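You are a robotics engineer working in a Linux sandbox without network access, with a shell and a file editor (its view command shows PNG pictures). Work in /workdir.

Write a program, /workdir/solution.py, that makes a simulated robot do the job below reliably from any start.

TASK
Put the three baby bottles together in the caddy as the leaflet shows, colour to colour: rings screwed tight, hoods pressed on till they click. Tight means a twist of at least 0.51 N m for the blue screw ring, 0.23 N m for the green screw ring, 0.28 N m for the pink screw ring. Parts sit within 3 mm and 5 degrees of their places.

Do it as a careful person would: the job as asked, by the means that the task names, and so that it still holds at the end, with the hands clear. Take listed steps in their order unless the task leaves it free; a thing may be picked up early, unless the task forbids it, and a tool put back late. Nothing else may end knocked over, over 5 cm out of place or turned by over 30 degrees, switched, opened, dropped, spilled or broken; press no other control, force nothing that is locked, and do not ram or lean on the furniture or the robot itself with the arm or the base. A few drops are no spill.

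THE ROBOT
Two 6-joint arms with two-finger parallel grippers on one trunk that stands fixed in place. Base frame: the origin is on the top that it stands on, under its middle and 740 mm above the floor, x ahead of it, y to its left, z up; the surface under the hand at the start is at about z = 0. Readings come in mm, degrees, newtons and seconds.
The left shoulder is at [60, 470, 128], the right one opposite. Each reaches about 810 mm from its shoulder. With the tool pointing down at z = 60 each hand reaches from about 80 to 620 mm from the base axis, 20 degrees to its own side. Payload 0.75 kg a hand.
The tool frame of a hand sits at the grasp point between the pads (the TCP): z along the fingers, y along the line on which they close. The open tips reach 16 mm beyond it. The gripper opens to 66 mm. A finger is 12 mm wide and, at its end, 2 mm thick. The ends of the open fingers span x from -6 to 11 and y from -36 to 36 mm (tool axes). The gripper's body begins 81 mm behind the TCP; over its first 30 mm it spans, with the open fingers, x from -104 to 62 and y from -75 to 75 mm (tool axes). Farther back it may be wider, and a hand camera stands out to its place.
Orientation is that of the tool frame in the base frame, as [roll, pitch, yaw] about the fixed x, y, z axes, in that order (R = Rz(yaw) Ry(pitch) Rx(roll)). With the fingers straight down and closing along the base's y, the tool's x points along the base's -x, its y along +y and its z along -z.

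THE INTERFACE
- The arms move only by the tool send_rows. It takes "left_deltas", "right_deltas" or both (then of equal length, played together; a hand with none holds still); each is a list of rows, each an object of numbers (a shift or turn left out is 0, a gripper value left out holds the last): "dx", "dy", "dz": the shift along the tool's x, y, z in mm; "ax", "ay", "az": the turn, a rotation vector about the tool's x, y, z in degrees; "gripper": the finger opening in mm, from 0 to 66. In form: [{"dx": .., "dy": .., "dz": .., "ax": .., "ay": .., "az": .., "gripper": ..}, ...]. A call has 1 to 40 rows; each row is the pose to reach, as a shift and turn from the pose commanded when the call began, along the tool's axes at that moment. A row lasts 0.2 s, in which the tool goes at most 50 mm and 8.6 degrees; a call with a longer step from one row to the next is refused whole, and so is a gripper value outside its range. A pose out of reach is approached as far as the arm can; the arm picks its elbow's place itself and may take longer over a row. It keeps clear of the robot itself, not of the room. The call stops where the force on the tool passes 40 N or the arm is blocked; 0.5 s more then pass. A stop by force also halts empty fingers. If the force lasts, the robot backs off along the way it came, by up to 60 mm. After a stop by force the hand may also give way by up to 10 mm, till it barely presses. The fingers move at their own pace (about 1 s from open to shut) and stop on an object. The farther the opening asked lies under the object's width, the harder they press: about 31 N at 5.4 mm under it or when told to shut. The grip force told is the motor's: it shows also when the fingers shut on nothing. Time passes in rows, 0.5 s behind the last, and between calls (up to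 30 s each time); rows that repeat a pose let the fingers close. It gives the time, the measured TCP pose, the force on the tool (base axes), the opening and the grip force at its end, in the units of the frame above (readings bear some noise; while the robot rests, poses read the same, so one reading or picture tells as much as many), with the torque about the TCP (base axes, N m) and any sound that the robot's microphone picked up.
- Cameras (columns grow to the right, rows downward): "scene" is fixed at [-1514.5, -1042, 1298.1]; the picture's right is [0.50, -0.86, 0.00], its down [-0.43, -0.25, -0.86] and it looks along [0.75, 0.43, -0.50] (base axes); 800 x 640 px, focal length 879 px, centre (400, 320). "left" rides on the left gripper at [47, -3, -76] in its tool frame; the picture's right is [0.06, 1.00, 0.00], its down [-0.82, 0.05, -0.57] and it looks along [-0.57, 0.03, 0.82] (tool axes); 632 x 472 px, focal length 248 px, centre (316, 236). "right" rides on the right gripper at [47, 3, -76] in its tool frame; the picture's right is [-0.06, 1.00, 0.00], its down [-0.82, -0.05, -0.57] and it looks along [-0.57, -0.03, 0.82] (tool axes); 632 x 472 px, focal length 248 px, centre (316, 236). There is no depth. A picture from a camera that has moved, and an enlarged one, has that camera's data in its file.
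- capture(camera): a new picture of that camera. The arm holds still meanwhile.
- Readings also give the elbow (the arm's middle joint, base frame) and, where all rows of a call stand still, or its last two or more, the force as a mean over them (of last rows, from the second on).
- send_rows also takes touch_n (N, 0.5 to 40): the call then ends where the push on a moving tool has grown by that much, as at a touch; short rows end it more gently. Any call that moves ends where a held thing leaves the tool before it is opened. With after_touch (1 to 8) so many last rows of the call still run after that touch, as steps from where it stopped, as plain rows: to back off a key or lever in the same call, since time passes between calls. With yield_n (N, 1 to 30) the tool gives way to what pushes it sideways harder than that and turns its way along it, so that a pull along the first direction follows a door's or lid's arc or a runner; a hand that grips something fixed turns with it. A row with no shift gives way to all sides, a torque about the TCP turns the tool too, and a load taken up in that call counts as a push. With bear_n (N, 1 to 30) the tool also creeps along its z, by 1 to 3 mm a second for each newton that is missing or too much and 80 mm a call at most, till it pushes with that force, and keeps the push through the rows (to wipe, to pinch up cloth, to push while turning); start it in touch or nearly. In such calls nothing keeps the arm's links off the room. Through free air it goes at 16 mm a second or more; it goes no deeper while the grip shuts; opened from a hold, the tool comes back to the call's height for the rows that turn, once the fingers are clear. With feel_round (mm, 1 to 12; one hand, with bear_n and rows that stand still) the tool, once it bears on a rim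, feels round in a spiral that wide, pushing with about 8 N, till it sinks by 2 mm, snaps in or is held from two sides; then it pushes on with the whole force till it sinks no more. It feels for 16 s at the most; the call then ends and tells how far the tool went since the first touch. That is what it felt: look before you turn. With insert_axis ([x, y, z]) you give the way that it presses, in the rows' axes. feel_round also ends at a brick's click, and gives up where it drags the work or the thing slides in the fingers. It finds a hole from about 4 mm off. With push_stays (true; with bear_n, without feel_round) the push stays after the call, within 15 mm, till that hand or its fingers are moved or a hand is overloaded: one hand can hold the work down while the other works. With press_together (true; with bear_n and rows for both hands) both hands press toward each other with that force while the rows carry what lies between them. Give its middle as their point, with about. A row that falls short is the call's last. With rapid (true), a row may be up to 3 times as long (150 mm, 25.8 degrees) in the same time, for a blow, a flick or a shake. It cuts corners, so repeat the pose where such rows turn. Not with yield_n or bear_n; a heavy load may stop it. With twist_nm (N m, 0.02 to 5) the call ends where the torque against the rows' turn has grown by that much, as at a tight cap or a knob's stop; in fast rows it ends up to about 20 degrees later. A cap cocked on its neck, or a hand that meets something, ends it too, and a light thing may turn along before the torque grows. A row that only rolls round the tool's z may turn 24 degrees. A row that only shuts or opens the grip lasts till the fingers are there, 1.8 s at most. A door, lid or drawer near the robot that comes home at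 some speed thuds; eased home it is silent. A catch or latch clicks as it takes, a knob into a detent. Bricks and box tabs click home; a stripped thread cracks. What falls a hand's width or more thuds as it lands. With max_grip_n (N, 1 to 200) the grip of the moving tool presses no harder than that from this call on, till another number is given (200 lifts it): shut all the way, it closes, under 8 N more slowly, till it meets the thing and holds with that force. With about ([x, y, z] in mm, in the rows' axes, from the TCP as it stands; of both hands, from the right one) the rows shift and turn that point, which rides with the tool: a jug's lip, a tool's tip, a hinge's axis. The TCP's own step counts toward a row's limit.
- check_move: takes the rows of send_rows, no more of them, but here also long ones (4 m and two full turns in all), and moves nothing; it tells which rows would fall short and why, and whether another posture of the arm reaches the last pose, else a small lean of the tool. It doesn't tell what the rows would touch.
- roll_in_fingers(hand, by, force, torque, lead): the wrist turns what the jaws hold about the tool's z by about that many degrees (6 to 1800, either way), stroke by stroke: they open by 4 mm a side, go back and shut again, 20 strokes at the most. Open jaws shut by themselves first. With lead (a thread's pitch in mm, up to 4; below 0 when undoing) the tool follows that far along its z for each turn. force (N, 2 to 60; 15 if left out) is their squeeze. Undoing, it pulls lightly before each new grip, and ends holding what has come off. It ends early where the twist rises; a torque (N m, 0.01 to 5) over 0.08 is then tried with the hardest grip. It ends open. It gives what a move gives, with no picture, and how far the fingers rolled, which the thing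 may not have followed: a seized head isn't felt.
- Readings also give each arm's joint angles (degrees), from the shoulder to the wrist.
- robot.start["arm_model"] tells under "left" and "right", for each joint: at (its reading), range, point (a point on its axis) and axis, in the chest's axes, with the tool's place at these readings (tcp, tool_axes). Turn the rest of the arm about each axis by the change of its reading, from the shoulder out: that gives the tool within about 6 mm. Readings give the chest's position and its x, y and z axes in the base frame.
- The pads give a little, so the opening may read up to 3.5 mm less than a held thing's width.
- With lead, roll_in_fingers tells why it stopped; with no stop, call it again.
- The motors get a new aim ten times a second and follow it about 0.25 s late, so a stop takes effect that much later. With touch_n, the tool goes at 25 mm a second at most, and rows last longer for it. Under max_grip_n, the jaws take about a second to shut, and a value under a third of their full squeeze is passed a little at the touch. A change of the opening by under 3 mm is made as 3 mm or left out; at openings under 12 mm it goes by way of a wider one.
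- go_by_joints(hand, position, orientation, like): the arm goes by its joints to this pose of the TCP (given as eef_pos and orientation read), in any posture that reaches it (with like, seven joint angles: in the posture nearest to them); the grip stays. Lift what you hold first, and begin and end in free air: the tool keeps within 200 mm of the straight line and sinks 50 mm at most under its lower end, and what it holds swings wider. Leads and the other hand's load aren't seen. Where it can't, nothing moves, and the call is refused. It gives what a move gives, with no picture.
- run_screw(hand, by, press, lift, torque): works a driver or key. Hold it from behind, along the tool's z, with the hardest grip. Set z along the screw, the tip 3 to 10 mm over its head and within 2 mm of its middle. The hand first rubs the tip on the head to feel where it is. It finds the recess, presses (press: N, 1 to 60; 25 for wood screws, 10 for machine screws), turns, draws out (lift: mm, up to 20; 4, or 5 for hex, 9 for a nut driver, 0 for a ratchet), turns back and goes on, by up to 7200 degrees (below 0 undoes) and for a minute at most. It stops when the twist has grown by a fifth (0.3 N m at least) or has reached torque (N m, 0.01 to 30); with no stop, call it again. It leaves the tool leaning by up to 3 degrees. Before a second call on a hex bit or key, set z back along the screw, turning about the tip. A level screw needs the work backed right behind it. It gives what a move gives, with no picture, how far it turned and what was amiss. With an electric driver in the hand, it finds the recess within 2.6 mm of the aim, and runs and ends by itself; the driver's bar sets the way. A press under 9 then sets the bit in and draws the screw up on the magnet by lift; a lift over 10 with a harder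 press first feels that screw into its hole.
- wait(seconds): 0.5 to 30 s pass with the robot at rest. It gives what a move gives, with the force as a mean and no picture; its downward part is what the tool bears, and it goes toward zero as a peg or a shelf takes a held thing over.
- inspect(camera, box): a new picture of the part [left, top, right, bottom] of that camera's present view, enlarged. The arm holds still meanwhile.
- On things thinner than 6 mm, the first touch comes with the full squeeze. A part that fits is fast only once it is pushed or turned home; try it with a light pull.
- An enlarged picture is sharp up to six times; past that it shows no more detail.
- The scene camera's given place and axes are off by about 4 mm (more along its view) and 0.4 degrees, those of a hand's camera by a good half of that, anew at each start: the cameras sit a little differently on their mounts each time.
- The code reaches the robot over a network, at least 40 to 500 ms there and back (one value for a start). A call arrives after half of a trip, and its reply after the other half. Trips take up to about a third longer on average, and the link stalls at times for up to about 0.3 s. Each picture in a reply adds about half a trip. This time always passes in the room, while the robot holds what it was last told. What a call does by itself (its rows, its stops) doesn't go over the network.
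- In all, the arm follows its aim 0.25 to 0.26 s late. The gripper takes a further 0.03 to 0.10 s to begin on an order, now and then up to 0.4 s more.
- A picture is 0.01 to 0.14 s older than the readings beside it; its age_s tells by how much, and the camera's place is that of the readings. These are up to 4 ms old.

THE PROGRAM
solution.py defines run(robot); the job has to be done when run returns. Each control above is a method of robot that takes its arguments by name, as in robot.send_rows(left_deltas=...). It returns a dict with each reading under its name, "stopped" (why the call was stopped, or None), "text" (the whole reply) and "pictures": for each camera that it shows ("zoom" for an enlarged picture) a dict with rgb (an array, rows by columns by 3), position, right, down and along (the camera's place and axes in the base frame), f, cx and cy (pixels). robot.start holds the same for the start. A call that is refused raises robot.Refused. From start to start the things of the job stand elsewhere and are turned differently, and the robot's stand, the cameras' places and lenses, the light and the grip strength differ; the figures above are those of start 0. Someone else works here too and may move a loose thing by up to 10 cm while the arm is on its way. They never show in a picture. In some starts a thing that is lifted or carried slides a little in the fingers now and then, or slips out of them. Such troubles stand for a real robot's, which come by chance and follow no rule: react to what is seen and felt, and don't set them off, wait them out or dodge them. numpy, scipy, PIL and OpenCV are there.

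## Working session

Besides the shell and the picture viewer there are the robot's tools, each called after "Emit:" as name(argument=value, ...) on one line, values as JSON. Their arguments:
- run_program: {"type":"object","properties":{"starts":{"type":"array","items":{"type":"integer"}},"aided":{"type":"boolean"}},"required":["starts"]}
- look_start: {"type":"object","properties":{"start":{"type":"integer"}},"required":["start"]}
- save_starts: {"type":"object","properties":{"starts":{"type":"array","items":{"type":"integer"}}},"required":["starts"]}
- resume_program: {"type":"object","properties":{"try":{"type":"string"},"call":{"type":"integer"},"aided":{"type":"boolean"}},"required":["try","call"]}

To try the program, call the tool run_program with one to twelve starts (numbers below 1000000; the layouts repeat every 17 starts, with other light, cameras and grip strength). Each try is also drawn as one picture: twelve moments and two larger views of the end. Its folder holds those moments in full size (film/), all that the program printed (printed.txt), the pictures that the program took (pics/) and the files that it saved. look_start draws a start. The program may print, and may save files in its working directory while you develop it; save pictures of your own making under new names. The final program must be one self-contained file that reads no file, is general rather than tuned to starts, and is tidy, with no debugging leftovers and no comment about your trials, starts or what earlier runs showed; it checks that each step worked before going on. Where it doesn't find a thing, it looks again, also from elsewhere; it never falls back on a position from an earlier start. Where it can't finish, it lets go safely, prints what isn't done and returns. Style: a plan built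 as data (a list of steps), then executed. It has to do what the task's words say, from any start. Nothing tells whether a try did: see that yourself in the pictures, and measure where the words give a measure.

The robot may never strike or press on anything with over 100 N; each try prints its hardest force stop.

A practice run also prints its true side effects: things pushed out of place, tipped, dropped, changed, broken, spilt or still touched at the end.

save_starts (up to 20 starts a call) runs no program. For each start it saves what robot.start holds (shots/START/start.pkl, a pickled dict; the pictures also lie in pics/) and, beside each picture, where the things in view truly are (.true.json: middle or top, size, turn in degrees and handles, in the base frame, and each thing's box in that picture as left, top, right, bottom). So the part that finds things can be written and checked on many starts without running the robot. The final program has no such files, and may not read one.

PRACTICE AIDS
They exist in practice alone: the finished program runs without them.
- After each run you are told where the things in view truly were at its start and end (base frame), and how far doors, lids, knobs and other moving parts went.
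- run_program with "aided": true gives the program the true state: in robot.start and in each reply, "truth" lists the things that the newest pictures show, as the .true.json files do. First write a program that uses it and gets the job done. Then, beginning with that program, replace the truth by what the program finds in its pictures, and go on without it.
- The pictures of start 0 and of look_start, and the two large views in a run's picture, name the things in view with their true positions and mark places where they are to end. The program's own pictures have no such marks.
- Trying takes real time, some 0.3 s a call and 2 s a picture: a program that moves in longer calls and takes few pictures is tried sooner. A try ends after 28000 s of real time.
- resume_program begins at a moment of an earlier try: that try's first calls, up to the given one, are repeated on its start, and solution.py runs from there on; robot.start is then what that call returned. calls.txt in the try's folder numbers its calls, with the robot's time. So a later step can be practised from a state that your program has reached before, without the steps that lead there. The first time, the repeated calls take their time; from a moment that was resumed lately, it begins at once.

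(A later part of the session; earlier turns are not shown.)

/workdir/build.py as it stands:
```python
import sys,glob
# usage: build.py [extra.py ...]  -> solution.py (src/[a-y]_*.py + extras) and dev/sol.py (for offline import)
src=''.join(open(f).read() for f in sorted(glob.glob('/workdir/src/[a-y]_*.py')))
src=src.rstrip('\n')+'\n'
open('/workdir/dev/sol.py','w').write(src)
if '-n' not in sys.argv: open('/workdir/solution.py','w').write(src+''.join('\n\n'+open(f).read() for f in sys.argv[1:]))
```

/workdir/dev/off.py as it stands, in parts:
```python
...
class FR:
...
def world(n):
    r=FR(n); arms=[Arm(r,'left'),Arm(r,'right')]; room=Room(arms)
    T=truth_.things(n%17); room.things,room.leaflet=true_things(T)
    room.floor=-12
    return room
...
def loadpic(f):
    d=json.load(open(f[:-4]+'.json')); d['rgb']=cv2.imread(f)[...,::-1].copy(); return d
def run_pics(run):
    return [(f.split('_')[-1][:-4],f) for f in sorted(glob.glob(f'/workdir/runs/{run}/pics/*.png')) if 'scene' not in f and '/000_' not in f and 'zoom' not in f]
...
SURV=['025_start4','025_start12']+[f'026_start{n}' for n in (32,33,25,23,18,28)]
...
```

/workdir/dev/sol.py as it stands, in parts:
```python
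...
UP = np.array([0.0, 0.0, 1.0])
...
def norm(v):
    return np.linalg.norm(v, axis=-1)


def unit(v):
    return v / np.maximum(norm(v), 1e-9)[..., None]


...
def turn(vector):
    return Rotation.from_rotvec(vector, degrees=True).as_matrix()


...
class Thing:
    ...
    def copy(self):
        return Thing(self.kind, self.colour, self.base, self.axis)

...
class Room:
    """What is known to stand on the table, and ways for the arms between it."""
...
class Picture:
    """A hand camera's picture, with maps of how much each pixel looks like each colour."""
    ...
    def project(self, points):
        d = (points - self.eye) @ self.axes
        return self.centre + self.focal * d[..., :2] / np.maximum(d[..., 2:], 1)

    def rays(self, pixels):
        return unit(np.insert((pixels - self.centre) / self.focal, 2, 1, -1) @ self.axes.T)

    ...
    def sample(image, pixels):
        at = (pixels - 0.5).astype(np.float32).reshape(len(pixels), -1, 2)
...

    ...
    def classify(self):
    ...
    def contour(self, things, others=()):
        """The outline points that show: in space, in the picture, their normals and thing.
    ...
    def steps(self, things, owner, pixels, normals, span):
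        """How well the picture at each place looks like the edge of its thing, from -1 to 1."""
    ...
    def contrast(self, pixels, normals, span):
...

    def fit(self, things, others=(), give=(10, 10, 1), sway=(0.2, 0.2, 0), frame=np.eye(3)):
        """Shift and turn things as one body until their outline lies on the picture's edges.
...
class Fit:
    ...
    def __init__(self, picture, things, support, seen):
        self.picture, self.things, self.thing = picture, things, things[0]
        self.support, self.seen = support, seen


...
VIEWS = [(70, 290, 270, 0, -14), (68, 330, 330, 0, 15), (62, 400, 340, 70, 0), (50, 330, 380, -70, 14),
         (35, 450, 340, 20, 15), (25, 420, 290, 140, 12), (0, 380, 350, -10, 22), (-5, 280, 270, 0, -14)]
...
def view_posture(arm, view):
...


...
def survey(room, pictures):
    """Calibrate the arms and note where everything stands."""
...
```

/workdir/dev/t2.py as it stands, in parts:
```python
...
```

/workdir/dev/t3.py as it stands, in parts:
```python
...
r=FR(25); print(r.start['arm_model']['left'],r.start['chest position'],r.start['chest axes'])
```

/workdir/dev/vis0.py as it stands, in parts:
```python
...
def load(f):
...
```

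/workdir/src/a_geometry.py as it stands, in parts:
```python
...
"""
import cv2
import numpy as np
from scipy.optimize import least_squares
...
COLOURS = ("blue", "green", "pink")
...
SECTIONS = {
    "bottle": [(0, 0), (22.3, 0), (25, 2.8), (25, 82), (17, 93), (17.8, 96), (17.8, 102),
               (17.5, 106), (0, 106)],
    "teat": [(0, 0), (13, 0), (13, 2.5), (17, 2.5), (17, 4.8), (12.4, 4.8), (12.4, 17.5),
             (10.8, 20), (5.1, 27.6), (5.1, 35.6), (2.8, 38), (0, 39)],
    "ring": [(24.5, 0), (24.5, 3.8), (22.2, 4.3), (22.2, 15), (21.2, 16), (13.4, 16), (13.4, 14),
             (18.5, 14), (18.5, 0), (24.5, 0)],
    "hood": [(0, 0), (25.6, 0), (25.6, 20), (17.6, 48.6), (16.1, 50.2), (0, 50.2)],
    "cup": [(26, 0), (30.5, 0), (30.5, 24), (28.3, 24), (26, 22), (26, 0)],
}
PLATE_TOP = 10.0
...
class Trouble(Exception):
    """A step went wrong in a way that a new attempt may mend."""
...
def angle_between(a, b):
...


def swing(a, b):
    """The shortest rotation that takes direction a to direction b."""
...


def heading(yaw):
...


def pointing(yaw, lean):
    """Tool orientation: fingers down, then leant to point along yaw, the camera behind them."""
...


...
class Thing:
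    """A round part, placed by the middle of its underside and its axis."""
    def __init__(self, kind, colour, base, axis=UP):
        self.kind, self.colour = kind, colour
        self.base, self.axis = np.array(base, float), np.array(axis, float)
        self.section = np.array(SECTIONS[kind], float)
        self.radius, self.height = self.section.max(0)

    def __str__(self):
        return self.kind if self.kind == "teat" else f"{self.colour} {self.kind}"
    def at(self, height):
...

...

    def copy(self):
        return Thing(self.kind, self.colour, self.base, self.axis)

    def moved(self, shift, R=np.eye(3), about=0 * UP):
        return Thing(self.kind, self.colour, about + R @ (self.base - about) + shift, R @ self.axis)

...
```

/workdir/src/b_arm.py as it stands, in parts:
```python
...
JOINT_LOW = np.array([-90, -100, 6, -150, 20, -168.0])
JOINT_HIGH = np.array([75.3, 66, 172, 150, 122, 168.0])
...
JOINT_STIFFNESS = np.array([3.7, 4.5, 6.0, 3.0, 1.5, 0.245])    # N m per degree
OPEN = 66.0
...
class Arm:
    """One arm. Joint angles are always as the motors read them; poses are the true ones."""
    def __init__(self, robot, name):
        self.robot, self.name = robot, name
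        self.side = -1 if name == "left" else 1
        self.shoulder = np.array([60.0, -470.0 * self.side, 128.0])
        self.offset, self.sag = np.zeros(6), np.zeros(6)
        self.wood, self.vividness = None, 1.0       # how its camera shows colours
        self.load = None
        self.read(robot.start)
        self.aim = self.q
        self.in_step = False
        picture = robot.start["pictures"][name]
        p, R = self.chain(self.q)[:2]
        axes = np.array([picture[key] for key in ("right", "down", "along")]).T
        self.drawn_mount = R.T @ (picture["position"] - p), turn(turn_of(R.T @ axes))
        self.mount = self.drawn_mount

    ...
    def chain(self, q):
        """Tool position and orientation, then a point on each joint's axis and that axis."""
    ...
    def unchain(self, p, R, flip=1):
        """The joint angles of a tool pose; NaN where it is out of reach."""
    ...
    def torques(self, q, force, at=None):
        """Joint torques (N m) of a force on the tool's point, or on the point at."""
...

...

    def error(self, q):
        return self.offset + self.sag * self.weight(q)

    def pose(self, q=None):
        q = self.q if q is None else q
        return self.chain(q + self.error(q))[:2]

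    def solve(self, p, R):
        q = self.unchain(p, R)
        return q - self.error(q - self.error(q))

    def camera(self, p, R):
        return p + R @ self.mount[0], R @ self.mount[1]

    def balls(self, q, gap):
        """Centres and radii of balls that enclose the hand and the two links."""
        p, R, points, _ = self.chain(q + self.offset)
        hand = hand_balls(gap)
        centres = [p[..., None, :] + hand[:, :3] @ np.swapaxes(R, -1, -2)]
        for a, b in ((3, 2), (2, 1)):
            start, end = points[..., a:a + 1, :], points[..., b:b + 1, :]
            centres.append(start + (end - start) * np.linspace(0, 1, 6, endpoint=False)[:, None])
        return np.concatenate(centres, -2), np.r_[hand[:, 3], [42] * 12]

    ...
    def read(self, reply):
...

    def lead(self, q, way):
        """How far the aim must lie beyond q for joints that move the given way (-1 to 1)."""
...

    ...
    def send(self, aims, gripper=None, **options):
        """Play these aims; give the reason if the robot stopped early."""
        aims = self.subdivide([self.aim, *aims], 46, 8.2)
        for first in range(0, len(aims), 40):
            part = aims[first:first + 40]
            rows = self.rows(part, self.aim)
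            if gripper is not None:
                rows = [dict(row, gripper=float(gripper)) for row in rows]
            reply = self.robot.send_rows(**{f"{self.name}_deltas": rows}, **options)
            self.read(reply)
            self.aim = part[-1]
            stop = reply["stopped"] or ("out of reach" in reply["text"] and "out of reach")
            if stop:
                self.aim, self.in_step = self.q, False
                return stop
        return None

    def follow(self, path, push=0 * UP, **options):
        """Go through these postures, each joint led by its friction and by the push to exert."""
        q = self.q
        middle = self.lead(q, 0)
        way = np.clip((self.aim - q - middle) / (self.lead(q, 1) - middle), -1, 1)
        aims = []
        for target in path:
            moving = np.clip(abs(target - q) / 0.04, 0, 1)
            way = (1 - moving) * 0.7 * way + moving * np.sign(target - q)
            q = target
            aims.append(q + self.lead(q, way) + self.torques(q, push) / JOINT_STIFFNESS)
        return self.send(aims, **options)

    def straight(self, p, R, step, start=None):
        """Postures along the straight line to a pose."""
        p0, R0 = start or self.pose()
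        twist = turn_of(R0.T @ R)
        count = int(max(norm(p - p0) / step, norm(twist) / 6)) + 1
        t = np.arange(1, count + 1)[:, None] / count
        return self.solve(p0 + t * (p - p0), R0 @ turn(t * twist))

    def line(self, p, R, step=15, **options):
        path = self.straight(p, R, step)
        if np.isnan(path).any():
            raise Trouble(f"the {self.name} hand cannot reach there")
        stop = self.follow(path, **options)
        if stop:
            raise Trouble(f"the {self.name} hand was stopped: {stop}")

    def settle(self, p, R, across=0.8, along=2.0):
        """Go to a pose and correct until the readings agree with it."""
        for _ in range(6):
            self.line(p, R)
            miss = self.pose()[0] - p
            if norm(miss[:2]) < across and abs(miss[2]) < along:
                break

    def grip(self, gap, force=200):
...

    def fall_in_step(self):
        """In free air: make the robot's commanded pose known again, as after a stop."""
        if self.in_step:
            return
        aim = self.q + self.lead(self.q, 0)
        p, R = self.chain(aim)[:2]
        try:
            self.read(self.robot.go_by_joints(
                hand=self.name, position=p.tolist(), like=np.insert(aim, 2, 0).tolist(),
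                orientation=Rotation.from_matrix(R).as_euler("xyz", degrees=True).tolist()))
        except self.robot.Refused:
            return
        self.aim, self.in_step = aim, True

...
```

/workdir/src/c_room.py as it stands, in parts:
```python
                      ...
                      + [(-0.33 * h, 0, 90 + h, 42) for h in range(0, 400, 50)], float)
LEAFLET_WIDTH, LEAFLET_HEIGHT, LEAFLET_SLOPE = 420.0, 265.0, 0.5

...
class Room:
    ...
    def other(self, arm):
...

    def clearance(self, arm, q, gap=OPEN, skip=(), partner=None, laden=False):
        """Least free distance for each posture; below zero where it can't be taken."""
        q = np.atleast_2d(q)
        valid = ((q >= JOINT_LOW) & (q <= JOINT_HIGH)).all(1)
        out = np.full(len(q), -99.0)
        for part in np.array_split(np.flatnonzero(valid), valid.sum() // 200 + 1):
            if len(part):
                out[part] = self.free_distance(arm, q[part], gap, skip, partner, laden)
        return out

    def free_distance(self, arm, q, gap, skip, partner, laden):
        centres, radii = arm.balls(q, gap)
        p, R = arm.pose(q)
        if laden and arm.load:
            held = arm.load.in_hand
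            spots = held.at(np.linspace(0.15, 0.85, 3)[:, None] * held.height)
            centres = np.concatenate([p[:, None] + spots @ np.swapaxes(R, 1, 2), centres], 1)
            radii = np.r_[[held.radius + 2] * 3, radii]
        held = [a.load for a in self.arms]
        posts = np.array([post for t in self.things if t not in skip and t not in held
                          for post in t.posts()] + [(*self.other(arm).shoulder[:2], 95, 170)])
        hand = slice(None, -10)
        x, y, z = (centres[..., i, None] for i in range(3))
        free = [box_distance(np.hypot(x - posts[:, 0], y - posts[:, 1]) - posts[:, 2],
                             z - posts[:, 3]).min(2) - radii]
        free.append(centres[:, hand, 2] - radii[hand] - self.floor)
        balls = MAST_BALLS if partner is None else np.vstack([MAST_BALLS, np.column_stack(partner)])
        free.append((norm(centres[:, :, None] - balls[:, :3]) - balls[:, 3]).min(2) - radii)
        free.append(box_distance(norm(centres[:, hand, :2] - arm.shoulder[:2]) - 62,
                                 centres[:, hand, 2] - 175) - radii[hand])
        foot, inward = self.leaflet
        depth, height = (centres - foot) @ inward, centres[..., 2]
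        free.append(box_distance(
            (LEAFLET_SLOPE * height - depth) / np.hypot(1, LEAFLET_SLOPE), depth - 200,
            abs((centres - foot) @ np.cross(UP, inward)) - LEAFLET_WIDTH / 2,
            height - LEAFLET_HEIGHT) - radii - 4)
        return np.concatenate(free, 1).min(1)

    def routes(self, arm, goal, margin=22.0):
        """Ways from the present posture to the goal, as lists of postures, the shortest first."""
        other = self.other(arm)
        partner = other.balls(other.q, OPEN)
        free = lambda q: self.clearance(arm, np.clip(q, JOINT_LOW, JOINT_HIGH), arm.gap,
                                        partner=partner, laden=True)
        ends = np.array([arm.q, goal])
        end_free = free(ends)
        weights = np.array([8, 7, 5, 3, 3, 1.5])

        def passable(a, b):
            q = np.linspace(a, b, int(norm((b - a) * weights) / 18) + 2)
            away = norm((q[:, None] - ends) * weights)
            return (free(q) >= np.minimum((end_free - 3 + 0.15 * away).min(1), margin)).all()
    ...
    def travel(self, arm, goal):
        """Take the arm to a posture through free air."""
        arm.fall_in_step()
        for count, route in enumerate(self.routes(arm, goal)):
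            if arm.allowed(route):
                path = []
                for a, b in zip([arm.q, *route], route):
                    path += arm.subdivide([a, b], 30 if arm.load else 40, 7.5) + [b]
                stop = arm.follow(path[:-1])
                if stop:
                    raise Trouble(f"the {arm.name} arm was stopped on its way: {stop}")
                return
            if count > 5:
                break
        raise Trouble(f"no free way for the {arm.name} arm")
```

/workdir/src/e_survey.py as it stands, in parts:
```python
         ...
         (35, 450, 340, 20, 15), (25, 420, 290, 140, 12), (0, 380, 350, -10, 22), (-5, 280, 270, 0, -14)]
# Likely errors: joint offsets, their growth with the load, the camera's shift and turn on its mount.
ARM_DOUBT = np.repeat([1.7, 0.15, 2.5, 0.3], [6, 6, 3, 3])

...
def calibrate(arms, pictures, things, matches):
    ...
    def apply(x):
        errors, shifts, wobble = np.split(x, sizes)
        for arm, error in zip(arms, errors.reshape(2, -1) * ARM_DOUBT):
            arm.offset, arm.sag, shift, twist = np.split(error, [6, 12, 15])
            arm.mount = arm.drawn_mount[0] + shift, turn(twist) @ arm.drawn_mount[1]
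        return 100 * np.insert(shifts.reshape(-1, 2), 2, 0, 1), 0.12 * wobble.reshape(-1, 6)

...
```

```bash
cd /workdir/src; python3 - <<'E'
s=open('b_arm.py').read()
s=s.replace('''        self.offset, self.sag = np.zeros(6), np.zeros(6)
''','''        self.offset = np.zeros(6)                   # true joint angles less their readings
        self.stand = self.shoulder, np.eye(3)       # the shoulder's true place and turn
''')
a=s.index('    def error(self'); b=s.index('    def camera(')
s=s[:a]+'''    def pose(self, q=None):
        p, R = self.chain((self.q if q is None else q) + self.offset)[:2]
        return self.stand[0] + (p - self.shoulder) @ self.stand[1].T, self.stand[1] @ R

    def solve(self, p, R):
        return self.unchain(self.shoulder + (p - self.stand[0]) @ self.stand[1],
                            self.stand[1].T @ R) - self.offset

'''+s[b:]
s=s.replace('''        p, R, points, _ = self.chain(q + self.offset)
        hand''','''        (p, R), points = self.pose(q), self.chain(q + self.offset)[2]
        hand''')
open('b_arm.py','w').write(s)
s=open('e_survey.py').read()
s=s.replace('''# Likely errors: joint offsets, their growth with the load, the camera's shift and turn on its mount.
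ARM_DOUBT = np.repeat([1.7, 0.15, 2.5, 0.3], [6, 6, 3, 3])''','''# Likely errors: the joints' offsets, the stand's shift and turn, the camera's shift and turn.
ARM_DOUBT = np.array([0.9, 0.6, 0.6, 2.5, 1.5, 2.5, 3, 3, 1.5, 0.25, 0.25, 0.1, 2.5, 2, 3, 0.3, 0.3, 0.3])''')
s=s.replace('''            arm.offset, arm.sag, shift, twist = np.split(error, [6, 12, 15])
''','''            arm.offset, move, lean, shift, twist = np.split(error, [6, 9, 12, 15])
            arm.stand = arm.shoulder + move, turn(lean)
''').replace('0.12 * wobble','0.08 * wobble')
open('e_survey.py','w').write(s)
E
cd ../dev; sed -i 's/a\.sag/a.stand/g' t2.py t3.py; sed -i 's/a.offset,a.stand,a.mount\[0\]/a.offset,a.stand[0]-a.shoulder,a.mount[0]/' t2.py; python3 ../build.py -n; python3 t2.py; cat >> off.py <<'E'
def calibrated(run):
    n=int(run.split('start')[1]); r=FR(n); arms={h:Arm(r,h) for h in('left','right')}
    cal,things,leaf=pickle.load(open(f'/tmp/cal_{run}.pkl','rb'))
    for h,a in arms.items(): a.offset,a.stand,a.mount,a.wood,a.vividness=cal[h]
    P=[Picture(arms[h],loadpic(f)) for h,f in run_pics(run)[:16]]
    for p in P: p.classify()
    room=Room(list(arms.values())); room.things=[t.copy() for t in things]; room.leaflet=leaf; room.floor=-12
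    return room,P
E
cat > t5.py <<'E'
import sys,time; sys.path.insert(0,'/workdir/dev')
from off import *
import collections
R=collections.defaultdict(list)
for run in SURV:
    room,P=calibrated(run)
    for p in P:
        for t in room.things:
            if norm(t.middle-p.eye)>430: continue
            f=p.fit([t],[o for o in room.things if o is not t],give=(3,3,.1))
            if f.seen<.8: continue
            pts,px,n,_,_=p.contour([f.thing]); al=np.arange(-3,3.1,.25); at=px[:,None]+al[:,None]*n[:,None]
            e=p.contrast(at,n,.75)*(p.steps([t],np.zeros(len(n),int),at,n,2)>.3); ok=(e.max(1)>.5)&(p.sample(p.hidden,at).max(1)==0)
            d=al[e.argmax(1)]; rel=pts-f.thing.base; r=norm(rel[:,:2]); z=rel[:,2]
            scale=np.sum((p.project(pts+.1*unit(np.cross(np.cross(p.rays(px),p.rays(px+n)),p.rays(px))))-px)*n,1)/.1
            radial=np.sum((p.project(pts+.1*unit(rel*[1,1,0]))-px)*n,1)/.1/scale; vert=np.sum((p.project(pts+.1*UP)-px)*n,1)/.1/scale
            for i in np.flatnonzero(ok):
                corner=norm(t.section-[r[i],z[i]]); k=corner.argmin()
                key=(t.kind,)+(tuple(t.section[k]) if corner[k]<.01 else (round(r[i]/3)*3,round(z[i]/12)*12,'side'))
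                R[key].append((d[i]/scale[i],radial[i],vert[i],1/scale[i]))
for k in sorted(R,key=lambda k:(k[0],k[2],k[1])):
    a=np.array(R[k])
    if len(a)>60:
        s=least_squares(lambda x:np.r_[a[:,1:3]@x-a[:,0],x],[0,0],loss='soft_l1',f_scale=.3).x
        print(k[0],[float(v) if not isinstance(v,str) else v for v in k[1:]],len(a),'med %.2f mm  dr %.2f dz %.2f  mm/px %.2f'%(np.median(a[:,0]),*s,a[:,3].mean()))
E
python3 t5.py
```

```text
025_start4 18 15 mean [-2.  -4.6] max 6.9 teat spread 1.3 leaf [ 2. -7.  0.] 1.0
    [-1.42  0.23 -0.14  6.18  0.1   0.67] [1.23 0.36 0.08] [-1.61 -0.2   5.78]
    [ 0.4  -0.14  0.1  -2.25  0.36  1.73] [-1.23 -0.36  0.02] [ 1.94 -0.09 -4.87]
025_start12 15 15 mean [-2.5 -2.3] max 5.6 green hood spread 1.5 leaf [-1. -2.  0.] 0.0
    [ 0.6  -0.05  0.01 -1.41 -0.01  1.64] [ 0.05 -1.19  0.12] [-0.48 -2.02  1.09]
    [ 0.68 -0.02  0.58 -2.47  0.19  1.8 ] [-0.05  1.19  0.26] [-1.7  -0.14  2.51]
026_start32 14 15 mean [-2.8  0.1] max 3.7 pink bottle spread 0.6 leaf [ 2. -4.  0.] 0.0
    [-0.15 -0.03  0.12  0.45  0.64 -1.31] [ 0.06  1.23 -0.46] [-1.54 -2.01 -1.66]
    [-0.06  0.17  0.1   0.27  0.66 -1.39] [-0.06 -1.23  0.16] [-0.08 -2.05  1.76]
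026_start33 16 15 mean [-5.6 -1.6] max 8.5 blue hood spread 1.5 leaf [-2.  1.  0.] 1.0
    [-0.63 -0.29  0.09  2.31  0.91  4.46] [ 0.37  1.89 -0.1 ] [-1.63 -0.63 -0.37]
    [-0.07 -0.    0.03 -0.52  2.05 -2.67] [-0.38 -1.88  0.44] [ 1.83 -1.98  0.96]
026_start25 17 15 mean [-0.1 -4.3] max 7.8 pink hood spread 3.0 leaf [ 3. -7.  0.] 1.0
    [-0.38 -0.21 -0.11  3.04 -1.67  2.65] [-0.04  1.65 -0.03] [-1.28 -0.65  1.39]
    [-0.44 -0.05  0.03 -0.18  2.   -1.3 ] [ 0.05 -1.64  0.11] [ 4.4  -0.2  -0.58]
026_start23 16 15 mean [-1.   0.4] max 2.8 teat spread 0.8 leaf [-0. -2.  0.] 1.0
    [ 0.85  0.26 -0.3  -2.96  1.2  -2.22] [-0.16 -1.49  0.04] [ 1.31  0.69 -4.08]
    [ 0.61 -0.13 -0.14 -1.55 -0.05 -3.86] [0.16 1.5  0.35] [-4.71  1.57  4.9 ]
026_start18 16 15 mean [ 5.4 -1.5] max 6.7 pink ring spread 0.9 leaf [8. 1. 0.] 0.0
    [ 0.4  -0.12  0.14 -0.84 -2.4  -2.62] [-0.2   0.18 -0.15] [1.78 1.85 5.18]
    [ 0.11 -0.02  0.07 -0.94 -1.33 -1.73] [ 0.2  -0.18  0.48] [ 1.58 -0.68 -2.17]
026_start28 16 15 mean [1.3 0.5] max 2.9 green ring spread 0.7 leaf [2. 1. 0.] 0.0
    [-0.39 -0.2  -0.17  1.42 -0.42  1.48] [-0.64  2.91 -0.31] [-4.03  0.29  1.78]
    [-1.34 -0.14  0.14  4.41  0.23  2.66] [ 0.64 -2.91 -0.2 ] [ 4.22  0.47 -2.74]
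bottle [24.0, 0.0, 'side'] 994 med -0.80 mm  dr -0.66 dz 0.93  mm/px 1.33
bottle [25.0, 2.8] 372 med -0.68 mm  dr -0.64 dz 0.35  mm/px 1.34
bottle [24.0, 12.0, 'side'] 456 med -0.33 mm  dr -0.30 dz 0.02  mm/px 1.31
bottle [24.0, 24.0, 'side'] 464 med -0.30 mm  dr -0.28 dz 0.03  mm/px 1.27
bottle [24.0, 36.0, 'side'] 433 med -0.56 mm  dr -0.58 dz 0.01  mm/px 1.24
bottle [24.0, 48.0, 'side'] 451 med -0.94 mm  dr -0.91 dz -0.00  mm/px 1.21
bottle [24.0, 60.0, 'side'] 476 med -0.64 mm  dr -0.62 dz -0.02  mm/px 1.18
bottle [24.0, 72.0, 'side'] 457 med -0.28 mm  dr -0.26 dz -0.02  mm/px 1.13
bottle [25.0, 82.0] 100 med -0.27 mm  dr -0.30 dz 0.11  mm/px 1.14
bottle [24.0, 84.0, 'side'] 1031 med -0.27 mm  dr -0.26 dz -0.19  mm/px 1.11
bottle [18.0, 108.0, 'side'] 783 med -1.12 mm  dr -0.81 dz -0.91  mm/px 1.09
cup [26.0, 0.0] 1246 med 0.31 mm  dr -0.43 dz 0.48  mm/px 1.49
cup [27.0, 0.0, 'side'] 185 med 0.00 mm  dr -0.55 dz 0.73  mm/px 1.43
cup [30.0, 0.0, 'side'] 541 med -0.54 mm  dr -0.93 dz -1.28  mm/px 1.41
cup [30.5, 0.0] 1296 med -0.37 mm  dr -0.93 dz -1.81  mm/px 1.44
cup [27.0, 12.0, 'side'] 67 med 0.64 mm  dr -0.60 dz -0.00  mm/px 1.24
cup [30.0, 12.0, 'side'] 472 med -0.79 mm  dr -0.81 dz 0.00  mm/px 1.40
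cup [26.0, 22.0] 820 med 0.00 mm  dr -0.78 dz -2.22  mm/px 1.38
cup [27.0, 24.0, 'side'] 305 med 0.27 mm  dr -0.96 dz -2.02  mm/px 1.34
cup [30.0, 24.0, 'side'] 703 med -0.39 mm  dr -0.60 dz 0.05  mm/px 1.39
cup [30.5, 24.0] 1563 med -0.39 mm  dr -0.79 dz 0.74  mm/px 1.42
hood [25.6, 0.0] 460 med 0.00 mm  dr 0.14 dz 0.72  mm/px 1.34
hood [27.0, 0.0, 'side'] 588 med 0.00 mm  dr 0.03 dz 0.72  mm/px 1.25
hood [27.0, 12.0, 'side'] 304 med 0.00 mm  dr 0.12 dz 0.00  mm/px 1.26
hood [25.6, 20.0] 556 med 0.22 mm  dr 0.14 dz 0.12  mm/px 1.23
hood [24.0, 24.0, 'side'] 212 med 0.23 mm  dr 0.11 dz 0.03  mm/px 1.23
hood [27.0, 24.0, 'side'] 296 med 0.25 mm  dr 0.11 dz 0.24  mm/px 1.23
hood [21.0, 36.0, 'side'] 255 med 0.00 mm  dr 0.02 dz 0.00  mm/px 1.20
hood [18.0, 48.0, 'side'] 474 med -0.17 mm  dr -0.05 dz -0.27  mm/px 1.15
ring [18.5, 0.0] 274 med -0.10 mm  dr -5.14 dz 11.90  mm/px 1.35
ring [24.0, 0.0, 'side'] 104 med -0.62 mm  dr -0.71 dz -0.72  mm/px 1.27
ring [24.5, 0.0] 919 med -0.31 mm  dr -0.57 dz -1.30  mm/px 1.29
ring [24.5, 3.8] 608 med -0.58 mm  dr -1.33 dz 4.98  mm/px 1.29
ring [12.0, 12.0, 'side'] 91 med 0.88 mm  dr -0.87 dz -0.59  mm/px 1.26
ring [13.4, 14.0] 449 med 0.82 mm  dr -0.93 dz 0.70  mm/px 1.26
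ring [22.2, 15.0] 794 med -0.26 mm  dr 0.06 dz -0.73  mm/px 1.29
ring [13.4, 16.0] 551 med 0.60 mm  dr -0.84 dz -0.93  mm/px 1.25
teat [18.0, 0.0, 'side'] 94 med 0.00 mm  dr 0.11 dz 0.09  mm/px 1.32
teat [17.0, 2.5] 720 med 0.00 mm  dr 0.10 dz 0.48  mm/px 1.31
teat [17.0, 4.8] 617 med 0.00 mm  dr 0.03 dz -0.27  mm/px 1.32
teat [12.4, 17.5] 246 med 0.00 mm  dr 0.14 dz -0.08  mm/px 1.29
teat [5.1, 35.6] 112 med 0.00 mm  dr 0.14 dz -0.51  mm/px 1.23
```

```bash
cd /workdir/src; python3 - <<'E'
s=open('a_geometry.py').read()
s=s.replace('''    "bottle": [(0, 0), (22.3, 0), (25, 2.8), (25, 82), (17, 93), (17.8, 96), (17.8, 102),
               (17.5, 106), (0, 106)],''','''    "bottle": [(0, 0), (22.3, 0), (24.7, 2.8), (24.7, 82), (17, 93), (17.5, 96), (17.5, 102),
               (17, 105.7), (0, 105.7)],''')
s=s.replace('''[(24.5, 0), (24.5, 3.8), (22.2, 4.3), (22.2, 15), (21.2, 16), (13.4, 16), (13.4, 14),
             (18.5, 14), (18.5, 0), (24.5, 0)]''','''[(24.3, 0), (24.3, 3.8), (22.2, 4.3), (22.2, 15), (21.2, 16), (13, 16), (13, 14),
             (18.5, 14), (18.5, 0), (24.3, 0)]''')
s=s.replace("[(26, 0), (30.5, 0), (30.5, 24), (28.3, 24), (26, 22), (26, 0)]","[(26, 0), (30, 0), (30, 24), (28, 24), (26, 22), (26, 0)]")
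s=s.replace('''        self.radius, self.height = self.section.max(0)
''','''        self.radius, self.height = self.section.max(0)
        self.lost = False
''')
s=s.replace('''    def copy(self):
        return Thing(self.kind, self.colour, self.base, self.axis)

''','''    def put(self, like):
        self.base, self.axis, self.lost = like.base, like.axis, False

''')
open('a_geometry.py','w').write(s)

s=open('b_arm.py').read()
s=s.replace('''        self.load = None
        self.read(robot.start)
        self.aim = self.q
''','''        self.load = self.in_hand = None             # what it holds, and that in the tool frame
        self.read(robot.start)
        self.aim = self.goal = self.q
        self.way = np.zeros(6)
''')
a=s.index('    def follow('); b=s.index('    def straight(')
s=s[:a]+'''    def follow(self, path, **options):
        """Go through these postures in free air, each joint led by as much as it lags."""
        middle = self.lead(self.q, 0)
        self.way = np.clip((self.aim - self.q - middle) / (self.lead(self.q, 1) - middle), -1, 1)
        self.goal = self.q
        self.bear(path, **options)

    def bear(self, path, push=0 * UP, **options):
        """Go on from the last goal, wherever the tool is held back, and exert a push (N)."""
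        aims = []
        for q in path:
            moving = np.clip(abs(q - self.goal) / 0.04, 0, 1)
            self.way = (1 - moving) * 0.7 * self.way + moving * np.sign(q - self.goal)
            self.goal = q
            aims.append(q + self.lead(q, self.way) + self.torques(q, push) / JOINT_STIFFNESS)
        if np.isnan(aims).any():
            raise Trouble(f"the {self.name} hand cannot reach there")
        self.send(aims, **options)

'''+s[b:]
a=s.index('    def line('); b=s.index('    def settle(')
s=s[:a]+'''    def line(self, p, R, step=15):
        self.follow(self.straight(p, R, step))

'''+s[b:]
s=s.replace('''        """Play these aims; give the reason if the robot stopped early."""
''','')
s=s.replace('''                return stop
        return None
''','''                raise Trouble(f"the {self.name} hand was stopped: {stop}")
''')
s=s.replace('''    def fall_in_step(self):''','''    def relax(self):
        """Stop pushing, and stay where the tool is."""
        self.way, self.goal = np.zeros(6), self.q
        self.bear([self.q])

    def fall_in_step(self):''')
open('b_arm.py','w').write(s)

s=open('c_room.py').read()
s=s.replace('laden=False','held=None').replace('skip, partner, laden','skip, partner, held')
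s=s.replace('''        if laden and arm.load:
            held = arm.load.in_hand
''','''        if held:
''')
s=s.replace('''        held = [a.load for a in self.arms]
        posts = np.array([post for t in self.things if t not in skip and t not in held
                          for post in t.posts()] + [(*self.other(arm).shoulder[:2], 95, 170)])''','''        posts = np.array([post for t in self.standing(*skip) for post in t.posts()]
                         + [(*self.other(arm).shoulder[:2], 95, 170)])''')
s=s.replace('''    def clearance(''','''    def standing(self, *but):
        return [t for t in self.things if t not in but and t not in [arm.load for arm in self.arms]]

    def clearance(''')
s=s.replace('laden=True','held=arm.in_hand')
s=s.replace('''                stop = arm.follow(path[:-1])
                if stop:
                    raise Trouble(f"the {arm.name} arm was stopped on its way: {stop}")
                return
''','''                return arm.follow(path[:-1])
''')
s=s.replace('''    def routes(''','''    def ease(self, arm, poses, **how):
        """For arrays of tool poses to be taken in turn: the least room, to things or joint limits."""
        least = ROOMY
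        for p, R in poses:
            q = arm.solve(p, R).reshape(-1, 6)
            slack = np.nan_to_num(np.minimum(q - JOINT_LOW, JOINT_HIGH - q), nan=-99) * [6, 3, 3, 2, 3, 2]
            room = np.minimum(self.clearance(arm, q, **how), slack.min(1))
            least = np.minimum(least, room.reshape(p.shape[:-1]))
        return least

    def routes(''')
s=s.replace('''LEAFLET_WIDTH,''','''ROOMY, CRAMPED = 25.0, 3.0      # free distances that leave nothing to wish, and that just do
LEAFLET_WIDTH,''',1)
open('c_room.py','w').write(s)

s=open('d_vision.py').read()
s=s.replace('''        self.support, self.seen = support, seen''','''        self.support, self.seen = support, seen
        self.good = support > 0.45 and seen > 0.2''')
open('d_vision.py','w').write(s)
open('../dev/off.py','a').write('\nThing.copy=lambda t:t.moved(0)\n')

open('f_job.py','w').write('''

# ---------------------------------------------------------------- the job

PINCH = np.array([2.5, 0.0, 8.0])       # the middle of the pads, in the tool frame
YAWS = np.arange(0.0, 360, 10)
LEANS = (0, 10, 20, 30, 40, -10, -20, -30)
BACK = 65.0                             # how far from a part the hand stops to look at it

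# Where a part is pinched, how hard (N), the opening that shows it is held, the handiest lean,
# and the height of its underside above the bottle's once it is in place.
Handling = namedtuple("Handling", "pinch squeeze gaps lean seat")
HANDLING = {
    "bottle": Handling(68, 200, (44, 53), 20, 0),
    "teat": Handling(13, 12, (18, 36), 10, 103),
    "ring": Handling(11.5, 200, (42, 53), 0, 101),
    "hood": Handling(14, 200, (38, 54), 10, 99),
}
THREAD_LEAD, THREAD_DEPTH = 4.0, 6.0


def grasp(thing, yaw, lean):
    """The tool pose that pinches a part; yaw and lean count from the part's axis."""
    R = swing(UP, thing.axis) @ pointing(yaw, lean)
    return thing.at(HANDLING[thing.kind].pinch) - R @ PINCH, R


def in_tool(thing, p, R):
    return thing.moved(-R.T @ p, R.T)


def backed(p, R, distance):
    return p - distance * R[..., 2], R


class Job:
    def __init__(self, robot):
        self.robot = robot
        self.arms = [Arm(robot, "left"), Arm(robot, "right")]
        self.room = Room(self.arms)
        self.stacks = {}        # for each colour its cup and what stands in it, from the bottom up

    # -- looking

    def capture(self, arm):
        return Picture(arm, self.robot.capture(camera=arm.name)["pictures"][arm.name])

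    def look(self, arm):
        picture = self.capture(arm)
        picture.classify()
        return picture

    def park(self, arm):
        posture = view_posture(arm, VIEWS[-1])
        if norm(arm.q - posture) > 5:
            self.room.travel(arm, posture)

    def go(self, arm, posture):
        self.park(self.room.other(arm))
        self.room.travel(arm, posture)

    def look_around(self):
        pictures = []
        for arm in sorted(self.arms, key=lambda arm: -arm.q[0]):
            for view in VIEWS:
                self.go(arm, view_posture(arm, view))
                pictures.append(self.capture(arm))
        survey(self.room, pictures)
        self.stacks = {t.colour: [t] for t in self.room.things if t.kind == "cup"}

    def look_at(self, arm, point, distance):
        """A slanting picture of a point, from the nearest posture that has room."""
        R = pointing(YAWS[:, None], np.array([0, 10, 20, 30]))
        p = point - R @ (arm.mount[0] + distance * arm.mount[1][:, 2])
        way = np.nan_to_num(norm(arm.solve(p, R) - arm.q), nan=999)
        ease = self.room.ease(arm, [(p, R)])
        best = np.unravel_index(np.argmax(ease - 0.1 * way), ease.shape)
        if ease[best] < CRAMPED:
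            raise Trouble(f"the {arm.name} hand finds no place to look from")
        self.go(arm, arm.solve(p[best], R[best]))
        return self.look(arm)

    def locate(self, picture, things, held=()):
        """Set the place of a part or a stack by a picture; give how far it was off."""
        fit = picture.fit(things, self.room.standing(*things) + list(held), give=(6, 6, 0.5))
        if not fit.good:
            things[0].lost = True
            raise Trouble(f"the {things[0]} is not where it was")
        shift = (fit.thing.base - things[0].base) * [1, 1, 0]
        for thing in things:
            thing.base = thing.base + shift
        return norm(shift)

    def see_load(self, arm, picture):
        """Measure how the part sits in the fingers."""
        fit = picture.fit([arm.in_hand.moved(*picture.tool)], give=(3, 0.7, 3), sway=(1.5, 5, 1.5),
                          frame=picture.tool[1])
        if not fit.good:
            raise Trouble(f"the {arm.load} is not seen in the fingers")
        arm.in_hand = in_tool(fit.thing, *picture.tool)
        return fit.thing

    # -- choosing a grasp

    def pick_ease(self, arm, thing, lean):
        pose = grasp(thing, YAWS, lean)
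        return np.minimum(self.room.ease(arm, [backed(*pose, BACK), (pose[0] + 35 * UP, pose[1])],
                                         skip=[thing]), self.room.ease(arm, [pose], skip=[thing]))

    def place_poses(self, goal, under, in_hand, yaw, lean):
        """Tool poses that hold a part at its goal, over it, and aside for a view of the goal."""
        R = pointing(yaw, lean)
        R = R @ swing(in_hand.axis, pointing(0, lean).T @ UP)
        p = goal.base - R @ in_hand.base
        over = p + (max([t.at(t.height)[2] for t in under] + [0]) + 18 - goal.base[2]) * UP
        aside = np.clip((60 if goal.kind == "bottle" else 42) - 1.2 * lean, 0, 70) * bool(under)
        return (p, R), (over, R), (over + 6 * UP + aside * heading(yaw), R)

    def place_ease(self, arm, thing, goal, under, lean, in_hand=None):
        in_hand = in_hand or in_tool(goal, *grasp(goal, 0, lean))
        down, over, aside = self.place_poses(goal, under, in_hand, YAWS, lean)
        return np.minimum(self.room.ease(arm, [over, aside], skip=[thing, *under], held=in_hand),
                          self.room.ease(arm, [down, backed(*down, 45)], skip=[thing, *under]))

    def best_yaw(self, arm, ease, poses):
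        """Of the yaws with the most room, one that the arm gets to without much turning."""
        way = np.nan_to_num(norm(arm.solve(*poses) - arm.q), nan=999)
        around = np.minimum(np.roll(ease, 1), np.roll(ease, -1)).clip(0)
        best = np.argmax(ease + 0.2 * around - 0.02 * way)
        if ease[best] < CRAMPED:
            raise Trouble(f"the {arm.name} hand has no room there")
        return YAWS[best]

    def choose_carry(self, thing, goal, under):
        """The arm and lean with the most room at both ends, or None."""
        options = []
        for index, arm in enumerate(self.arms):
            for lean in LEANS:
                start = self.pick_ease(arm, thing, lean).max()
                end = self.place_ease(arm, thing, goal, under, lean).max() if start > CRAMPED else 0
                if end > CRAMPED:
                    reach = max(norm(t.base - arm.shoulder) for t in (thing, goal))
                    options.append((min(start, end) + 0.3 * (start + end) - 0.01 * reach
                                    - 0.15 * abs(lean - HANDLING[thing.kind].lean), index, lean))
        return options and (self.arms[max(options)[1]], max(options)[2])

    def choose_relay(self, thing, goal, under):
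        """A free spot to stand the part on, from which it can be taken to its goal."""
        spots = np.insert(np.mgrid[150:500:30, -450:451:30].reshape(2, -1).T, 2, 0, 1).astype(float)
        free = np.min([norm((spots - t.middle)[:, :2]) - t.radius for t in self.room.standing(thing)], 0)
        detour = norm(spots - thing.base) + norm(spots - goal.base) + abs(spots[:, 1])
        for spot in spots[free > 65][np.argsort((detour - 4 * free.clip(0, 110))[free > 65])][:25]:
            stand = Thing(thing.kind, thing.colour, spot)
            carry = self.choose_carry(thing, stand, [])
            if carry and self.choose_carry(stand, goal, under):
                return stand, carry
        raise Trouble(f"no hand can take the {thing} to its place")

    # -- picking and placing

    def pick(self, arm, thing, lean):
        for _ in range(3):
            yaw = self.best_yaw(arm, self.pick_ease(arm, thing, lean), grasp(thing, YAWS, lean))
            self.go(arm, arm.solve(*backed(*grasp(thing, yaw, lean), BACK)))
            if self.locate(self.look(arm), [thing]) < 10:
                break
        p, R = grasp(thing, yaw, lean)
        arm.line(*backed(p, R, BACK - 10))
        arm.line(*backed(p, R, 8))
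        arm.settle(p, R, 1.2, 1.5)
        pose = arm.pose()
        arm.grip(0, HANDLING[thing.kind].squeeze)
        arm.load, arm.lean = thing, lean
        held = in_tool(thing, *pose)
        arm.in_hand = held.moved([0, -held.at(HANDLING[thing.kind].pinch)[1], 0])
        self.check_hold(arm)
        arm.line(p + 35 * UP, R, 10)

    def check_hold(self, arm):
        low, high = HANDLING[arm.load.kind].gaps
        if not low < arm.gap < high:
            raise Trouble(f"the {arm.load} is not in the fingers")

    def place(self, arm, goal, under):
        thing, lean = arm.load, arm.lean
        for _ in range(3):
            ease = self.place_ease(arm, thing, goal, under, lean, arm.in_hand)
            yaw = self.best_yaw(arm, ease, self.place_poses(goal, under, arm.in_hand, YAWS, lean)[2])
            self.go(arm, arm.solve(*self.place_poses(goal, under, arm.in_hand, yaw, lean)[2]))
            self.check_hold(arm)
            picture, axis = self.look(arm), arm.in_hand.axis
            held = self.see_load(arm, picture)
            off = self.locate(picture, under, [held]) if under else 0
            if under:
                goal.base[:2] = under[-1].base[:2]
            if off < 10 and angle_between(axis, arm.in_hand.axis) < 10:
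                break
        (p, R), over, _ = self.place_poses(goal, under, arm.in_hand, yaw, lean)
        arm.line(*over)
        arm.settle(over[0] - 12 * UP, R, 0.7, 3)
        arm.line(p - 3 * UP, R, 6)
        if thing.kind == "hood" and under:
            self.press_till_click(arm, p, R)
        high = arm.pose()[0][2] - p[2]
        if high > 5:
            raise Trouble(f"the {thing} stays {high:.0f} mm above its place")
        arm.relax()
        arm.grip(OPEN)
        arm.load = arm.in_hand = None
        thing.put(goal)
        arm.line(*backed(*arm.pose(), 45))

    def press_till_click(self, arm, p, R):
        for force in range(8, 37, 4):
            if "snap" in arm.heard:
                return
            arm.bear([arm.solve(p, R)] * 2, -force * UP)
        if "snap" not in arm.heard:
            raise Trouble("the hood does not click")

    def top_offset(self, arm, stack):
        """By a slanting picture: how far the stack's top part is off its place, and how tilted."""
        *under, top = stack
        picture = self.look_at(arm, stack[1].at(100 if len(stack) > 2 else 60), 185)
        self.locate(picture, stack)
        fit = picture.fit([top], self.room.standing(top), give=(1, 1, 4), sway=(3, 3, 0))
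        if not fit.good:
            raise Trouble(f"the {top} is not seen in its place")
        return fit.thing.middle - top.middle, fit.thing.tilt

    def put(self, kind, colour):
        stack = self.stacks[colour]
        used = [t for parts in self.stacks.values() for t in parts]
        choice = [t for t in self.room.things if t.kind == kind and t.colour in (colour, "cream") and t not in used]
        thing = min(choice, key=lambda t: norm(t.base - stack[0].base))
        goal = Thing(kind, thing.colour, [*stack[-1].base[:2], PLATE_TOP + HANDLING[kind].seat])
        carry = self.choose_carry(thing, goal, stack)
        if not carry:
            stand, (arm, lean) = self.choose_relay(thing, goal, stack)
            self.pick(arm, thing, lean)
            self.place(arm, stand, [])
            carry = self.choose_carry(thing, goal, stack)
        arm, lean = carry
        self.pick(arm, thing, lean)
        self.place(arm, goal, stack)
        stack.append(thing)
        self.top_offset(arm, stack)
''')
s=open('a_geometry.py').read()
s=s.replace('import cv2\n','from collections import namedtuple\n\nimport cv2\n')
open('a_geometry.py','w').write(s)
E
cd ../dev; python3 ../build.py -n; cat > t6.py <<'E'
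import sys,time; sys.path.insert(0,'/workdir/dev')
from off import *
for n in range(17):
    room=world(n); job=Job(FR(n)); job.room=room; job.arms=room.arms
    job.stacks={t.colour:[t] for t in room.things if t.kind=='cup'}; out=[]; t0=time.time()
    for kind in('bottle','teat','ring','hood'):
        for colour in COLOURS:
            stack=job.stacks[colour]; used=[t for parts in job.stacks.values() for t in parts]
            thing=min([t for t in room.things if t.kind==kind and t.colour in(colour,'cream') and t not in used],key=lambda t:norm(t.base-stack[0].base))
            goal=Thing(kind,thing.colour,[*stack[-1].base[:2],10+HANDLING[kind].seat]); s=''
            c=job.choose_carry(thing,goal,stack)
            if not c:
                try:
                    stand,(a,l)=job.choose_relay(thing,goal,stack); s=f'[{a.name[0]}{l} {job.pick_ease(a,thing,l).max():.0f}]'; thing.put(stand); c=job.choose_carry(thing,goal,stack)
                except Trouble as e: s='FAIL'
            if c: a,l=c; s+=f'{a.name[0]}{l}:{job.pick_ease(a,thing,l).max():.0f}/{job.place_ease(a,thing,goal,stack,l).max():.0f}'
            out.append(s); thing.put(goal); stack.append(thing)
    print(n,round(time.time()-t0),' '.join(out),flush=True)
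E
python3 t6.py
```

```text
0 2 r40:25/25 r40:25/25 r40:25/25 l10:17/25 l20:17/25 l20:17/23 l0:16/25 l-10:16/25 l-20:16/21 l40:19/25 r30:18/21 r20:18/25
1 2 r20:25/25 r40:25/25 r40:25/23 r10:17/25 l40:18/25 l30:17/25 r0:16/25 r40:10/20 l-30:16/25 r10:18/25 r10:18/25 r20:18/21
2 2 r20:25/25 r40:25/25 r10:25/25 l10:17/25 l20:17/25 l30:17/24 l10:16/25 l-10:16/22 r-20:16/25 l10:18/25 r10:18/25 r10:18/25
3 2 r20:25/25 r40:25/25 r40:25/25 l20:17/25 l10:17/25 l10:17/24 l-10:16/25 l0:16/25 l-10:16/23 r20:18/25 r10:18/25 r20:18/25
4 2 r20:25/25 l40:25/25 r30:25/6 l20:17/25 l10:17/25 l10:17/25 l-20:16/23 l0:16/25 l0:16/25 r10:18/25 r20:18/21 r30:18/6Traceback (most recent call last):
  File "/workdir/dev/t6.py", line 9, in <module>
    thing=min([t for t in room.things if t.kind==kind and t.colour in(colour,'cream') and t not in used],key=lambda t:norm(t.base-stack[0].base))
ValueError: min() iterable argument is empty
```

```bash
cd /workdir/dev; sed -i 's/ROOMY, CRAMPED = 25.0/ROOMY, CRAMPED = 20.0/' ../src/c_room.py; sed -i 's/- 0.15 \* abs(lean - HANDLING/- 0.25 * abs(lean - HANDLING/' ../src/f_job.py; python3 ../build.py -n; python3 - <<'E'
s=open('t6.py').read()
s=s.replace("key=lambda t:norm(t.base-stack[0].base))","key=lambda t:norm(t.base-stack[0].base),default=None)\n            if thing is None: out.append('-'); continue")
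open('t6.py','w').write(s)
E
python3 t6.py
```

```text
0 2 r40:20/20 r30:20/20 r20:20/19 l10:17/20 l20:17/20 l20:17/20 l0:16/20 l-10:16/20 l-10:16/16 l40:19/20 r30:18/20 r20:18/20
1 2 r20:20/20 r20:20/18 r20:20/20 r10:17/20 l40:18/20 l30:17/20 r0:16/20 r40:10/20 l-30:16/20 r10:18/20 r10:18/20 r20:18/20
2 2 r20:20/20 r20:20/18 r20:20/20 l10:17/20 l20:17/20 l30:17/20 l10:16/20 l-10:16/20 r-20:16/20 l10:18/20 r10:18/20 r10:18/20
3 2 r20:20/20 r30:20/20 r20:20/20 l20:17/20 l10:17/20 l10:17/20 l-10:16/20 l0:16/20 l-10:16/20 r20:18/20 r10:18/20 r20:18/20
4 2 r20:20/20 r20:20/19 r30:20/6 l20:17/20 l10:17/20 l10:17/20 l-20:16/20 l0:16/20 l0:16/20 r10:18/20 r20:18/20 r30:18/6
5 2 r30:20/20 r30:20/20 r20:20/19 l10:17/20 l10:17/20 l20:17/20 - l0:16/20 l-10:16/20 l10:18/20 r20:18/20 r10:18/20
6 2 r40:20/20 l20:20/19 l20:20/19 l-20:12/14 l10:17/16 l10:17/20 l30:16/20 l0:16/15 l0:16/20 l30:18/20 r20:18/20 r20:18/20
7 3 r20:20/20 r20:20/18 r20:20/20 r10:17/20 r10:17/20 [l10 17]r10:17/20 l-10:16/20 r-20:16/20 [l-10 16]r20:16/20 r10:18/20 r10:18/20 r20:18/20
8 2 r30:20/20 r30:20/20 r20:20/20 r30:17/20 l20:17/20 l10:17/20 l40:16/14 l-10:16/20 l0:16/20 r30:18/20 r20:18/20 r10:18/20
9 2 r20:20/20 r20:20/19 r20:20/19 l10:17/20 l20:17/20 l30:17/20 l0:16/20 l-10:16/20 l40:16/12 l20:18/20 r10:18/20 r10:18/20
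10 2 r20:20/20 r20:20/19 r20:20/19 r10:17/20 l20:17/20 l30:17/20 l-30:16/20 l20:16/20 l-20:16/20 r10:18/20 r10:18/20 r30:11/19
11 2 r30:20/20 l20:20/19 r20:20/19 l30:17/20 l20:17/20 - l40:16/9 l20:16/20 l0:16/20 r30:18/20 r10:18/20 r20:18/20
12 2 r20:20/20 r20:20/18 r20:20/20 l20:17/20 l10:17/20 - r10:16/20 l0:16/20 l-10:16/18 r10:18/20 r10:18/20 r20:18/20
13 2 r40:20/20 r30:20/20 r30:20/20 l30:17/20 l10:17/20 l10:17/20 l-20:16/20 l0:16/20 l0:16/20 l30:18/20 r20:18/20 l10:18/20
14 2 r20:20/20 r20:20/19 r20:20/19 l10:17/20 r10:17/20 l30:17/20 l0:16/20 l-10:16/20 l30:16/20 r20:18/20 r10:18/20 r10:18/20
15 2 r20:20/20 r20:20/19 r20:20/19 r30:17/20 l30:17/20 l20:17/20 r10:16/20 r0:15/20 r-30:15/20 r10:18/20 r10:18/20 r10:18/20
16 2 r30:20/20 r20:20/19 r20:20/20 r10:17/20 l30:17/20 l10:17/20 r0:16/20 l30:16/20 r-30:15/17 r10:18/20 r10:18/20 r10:18/20
```

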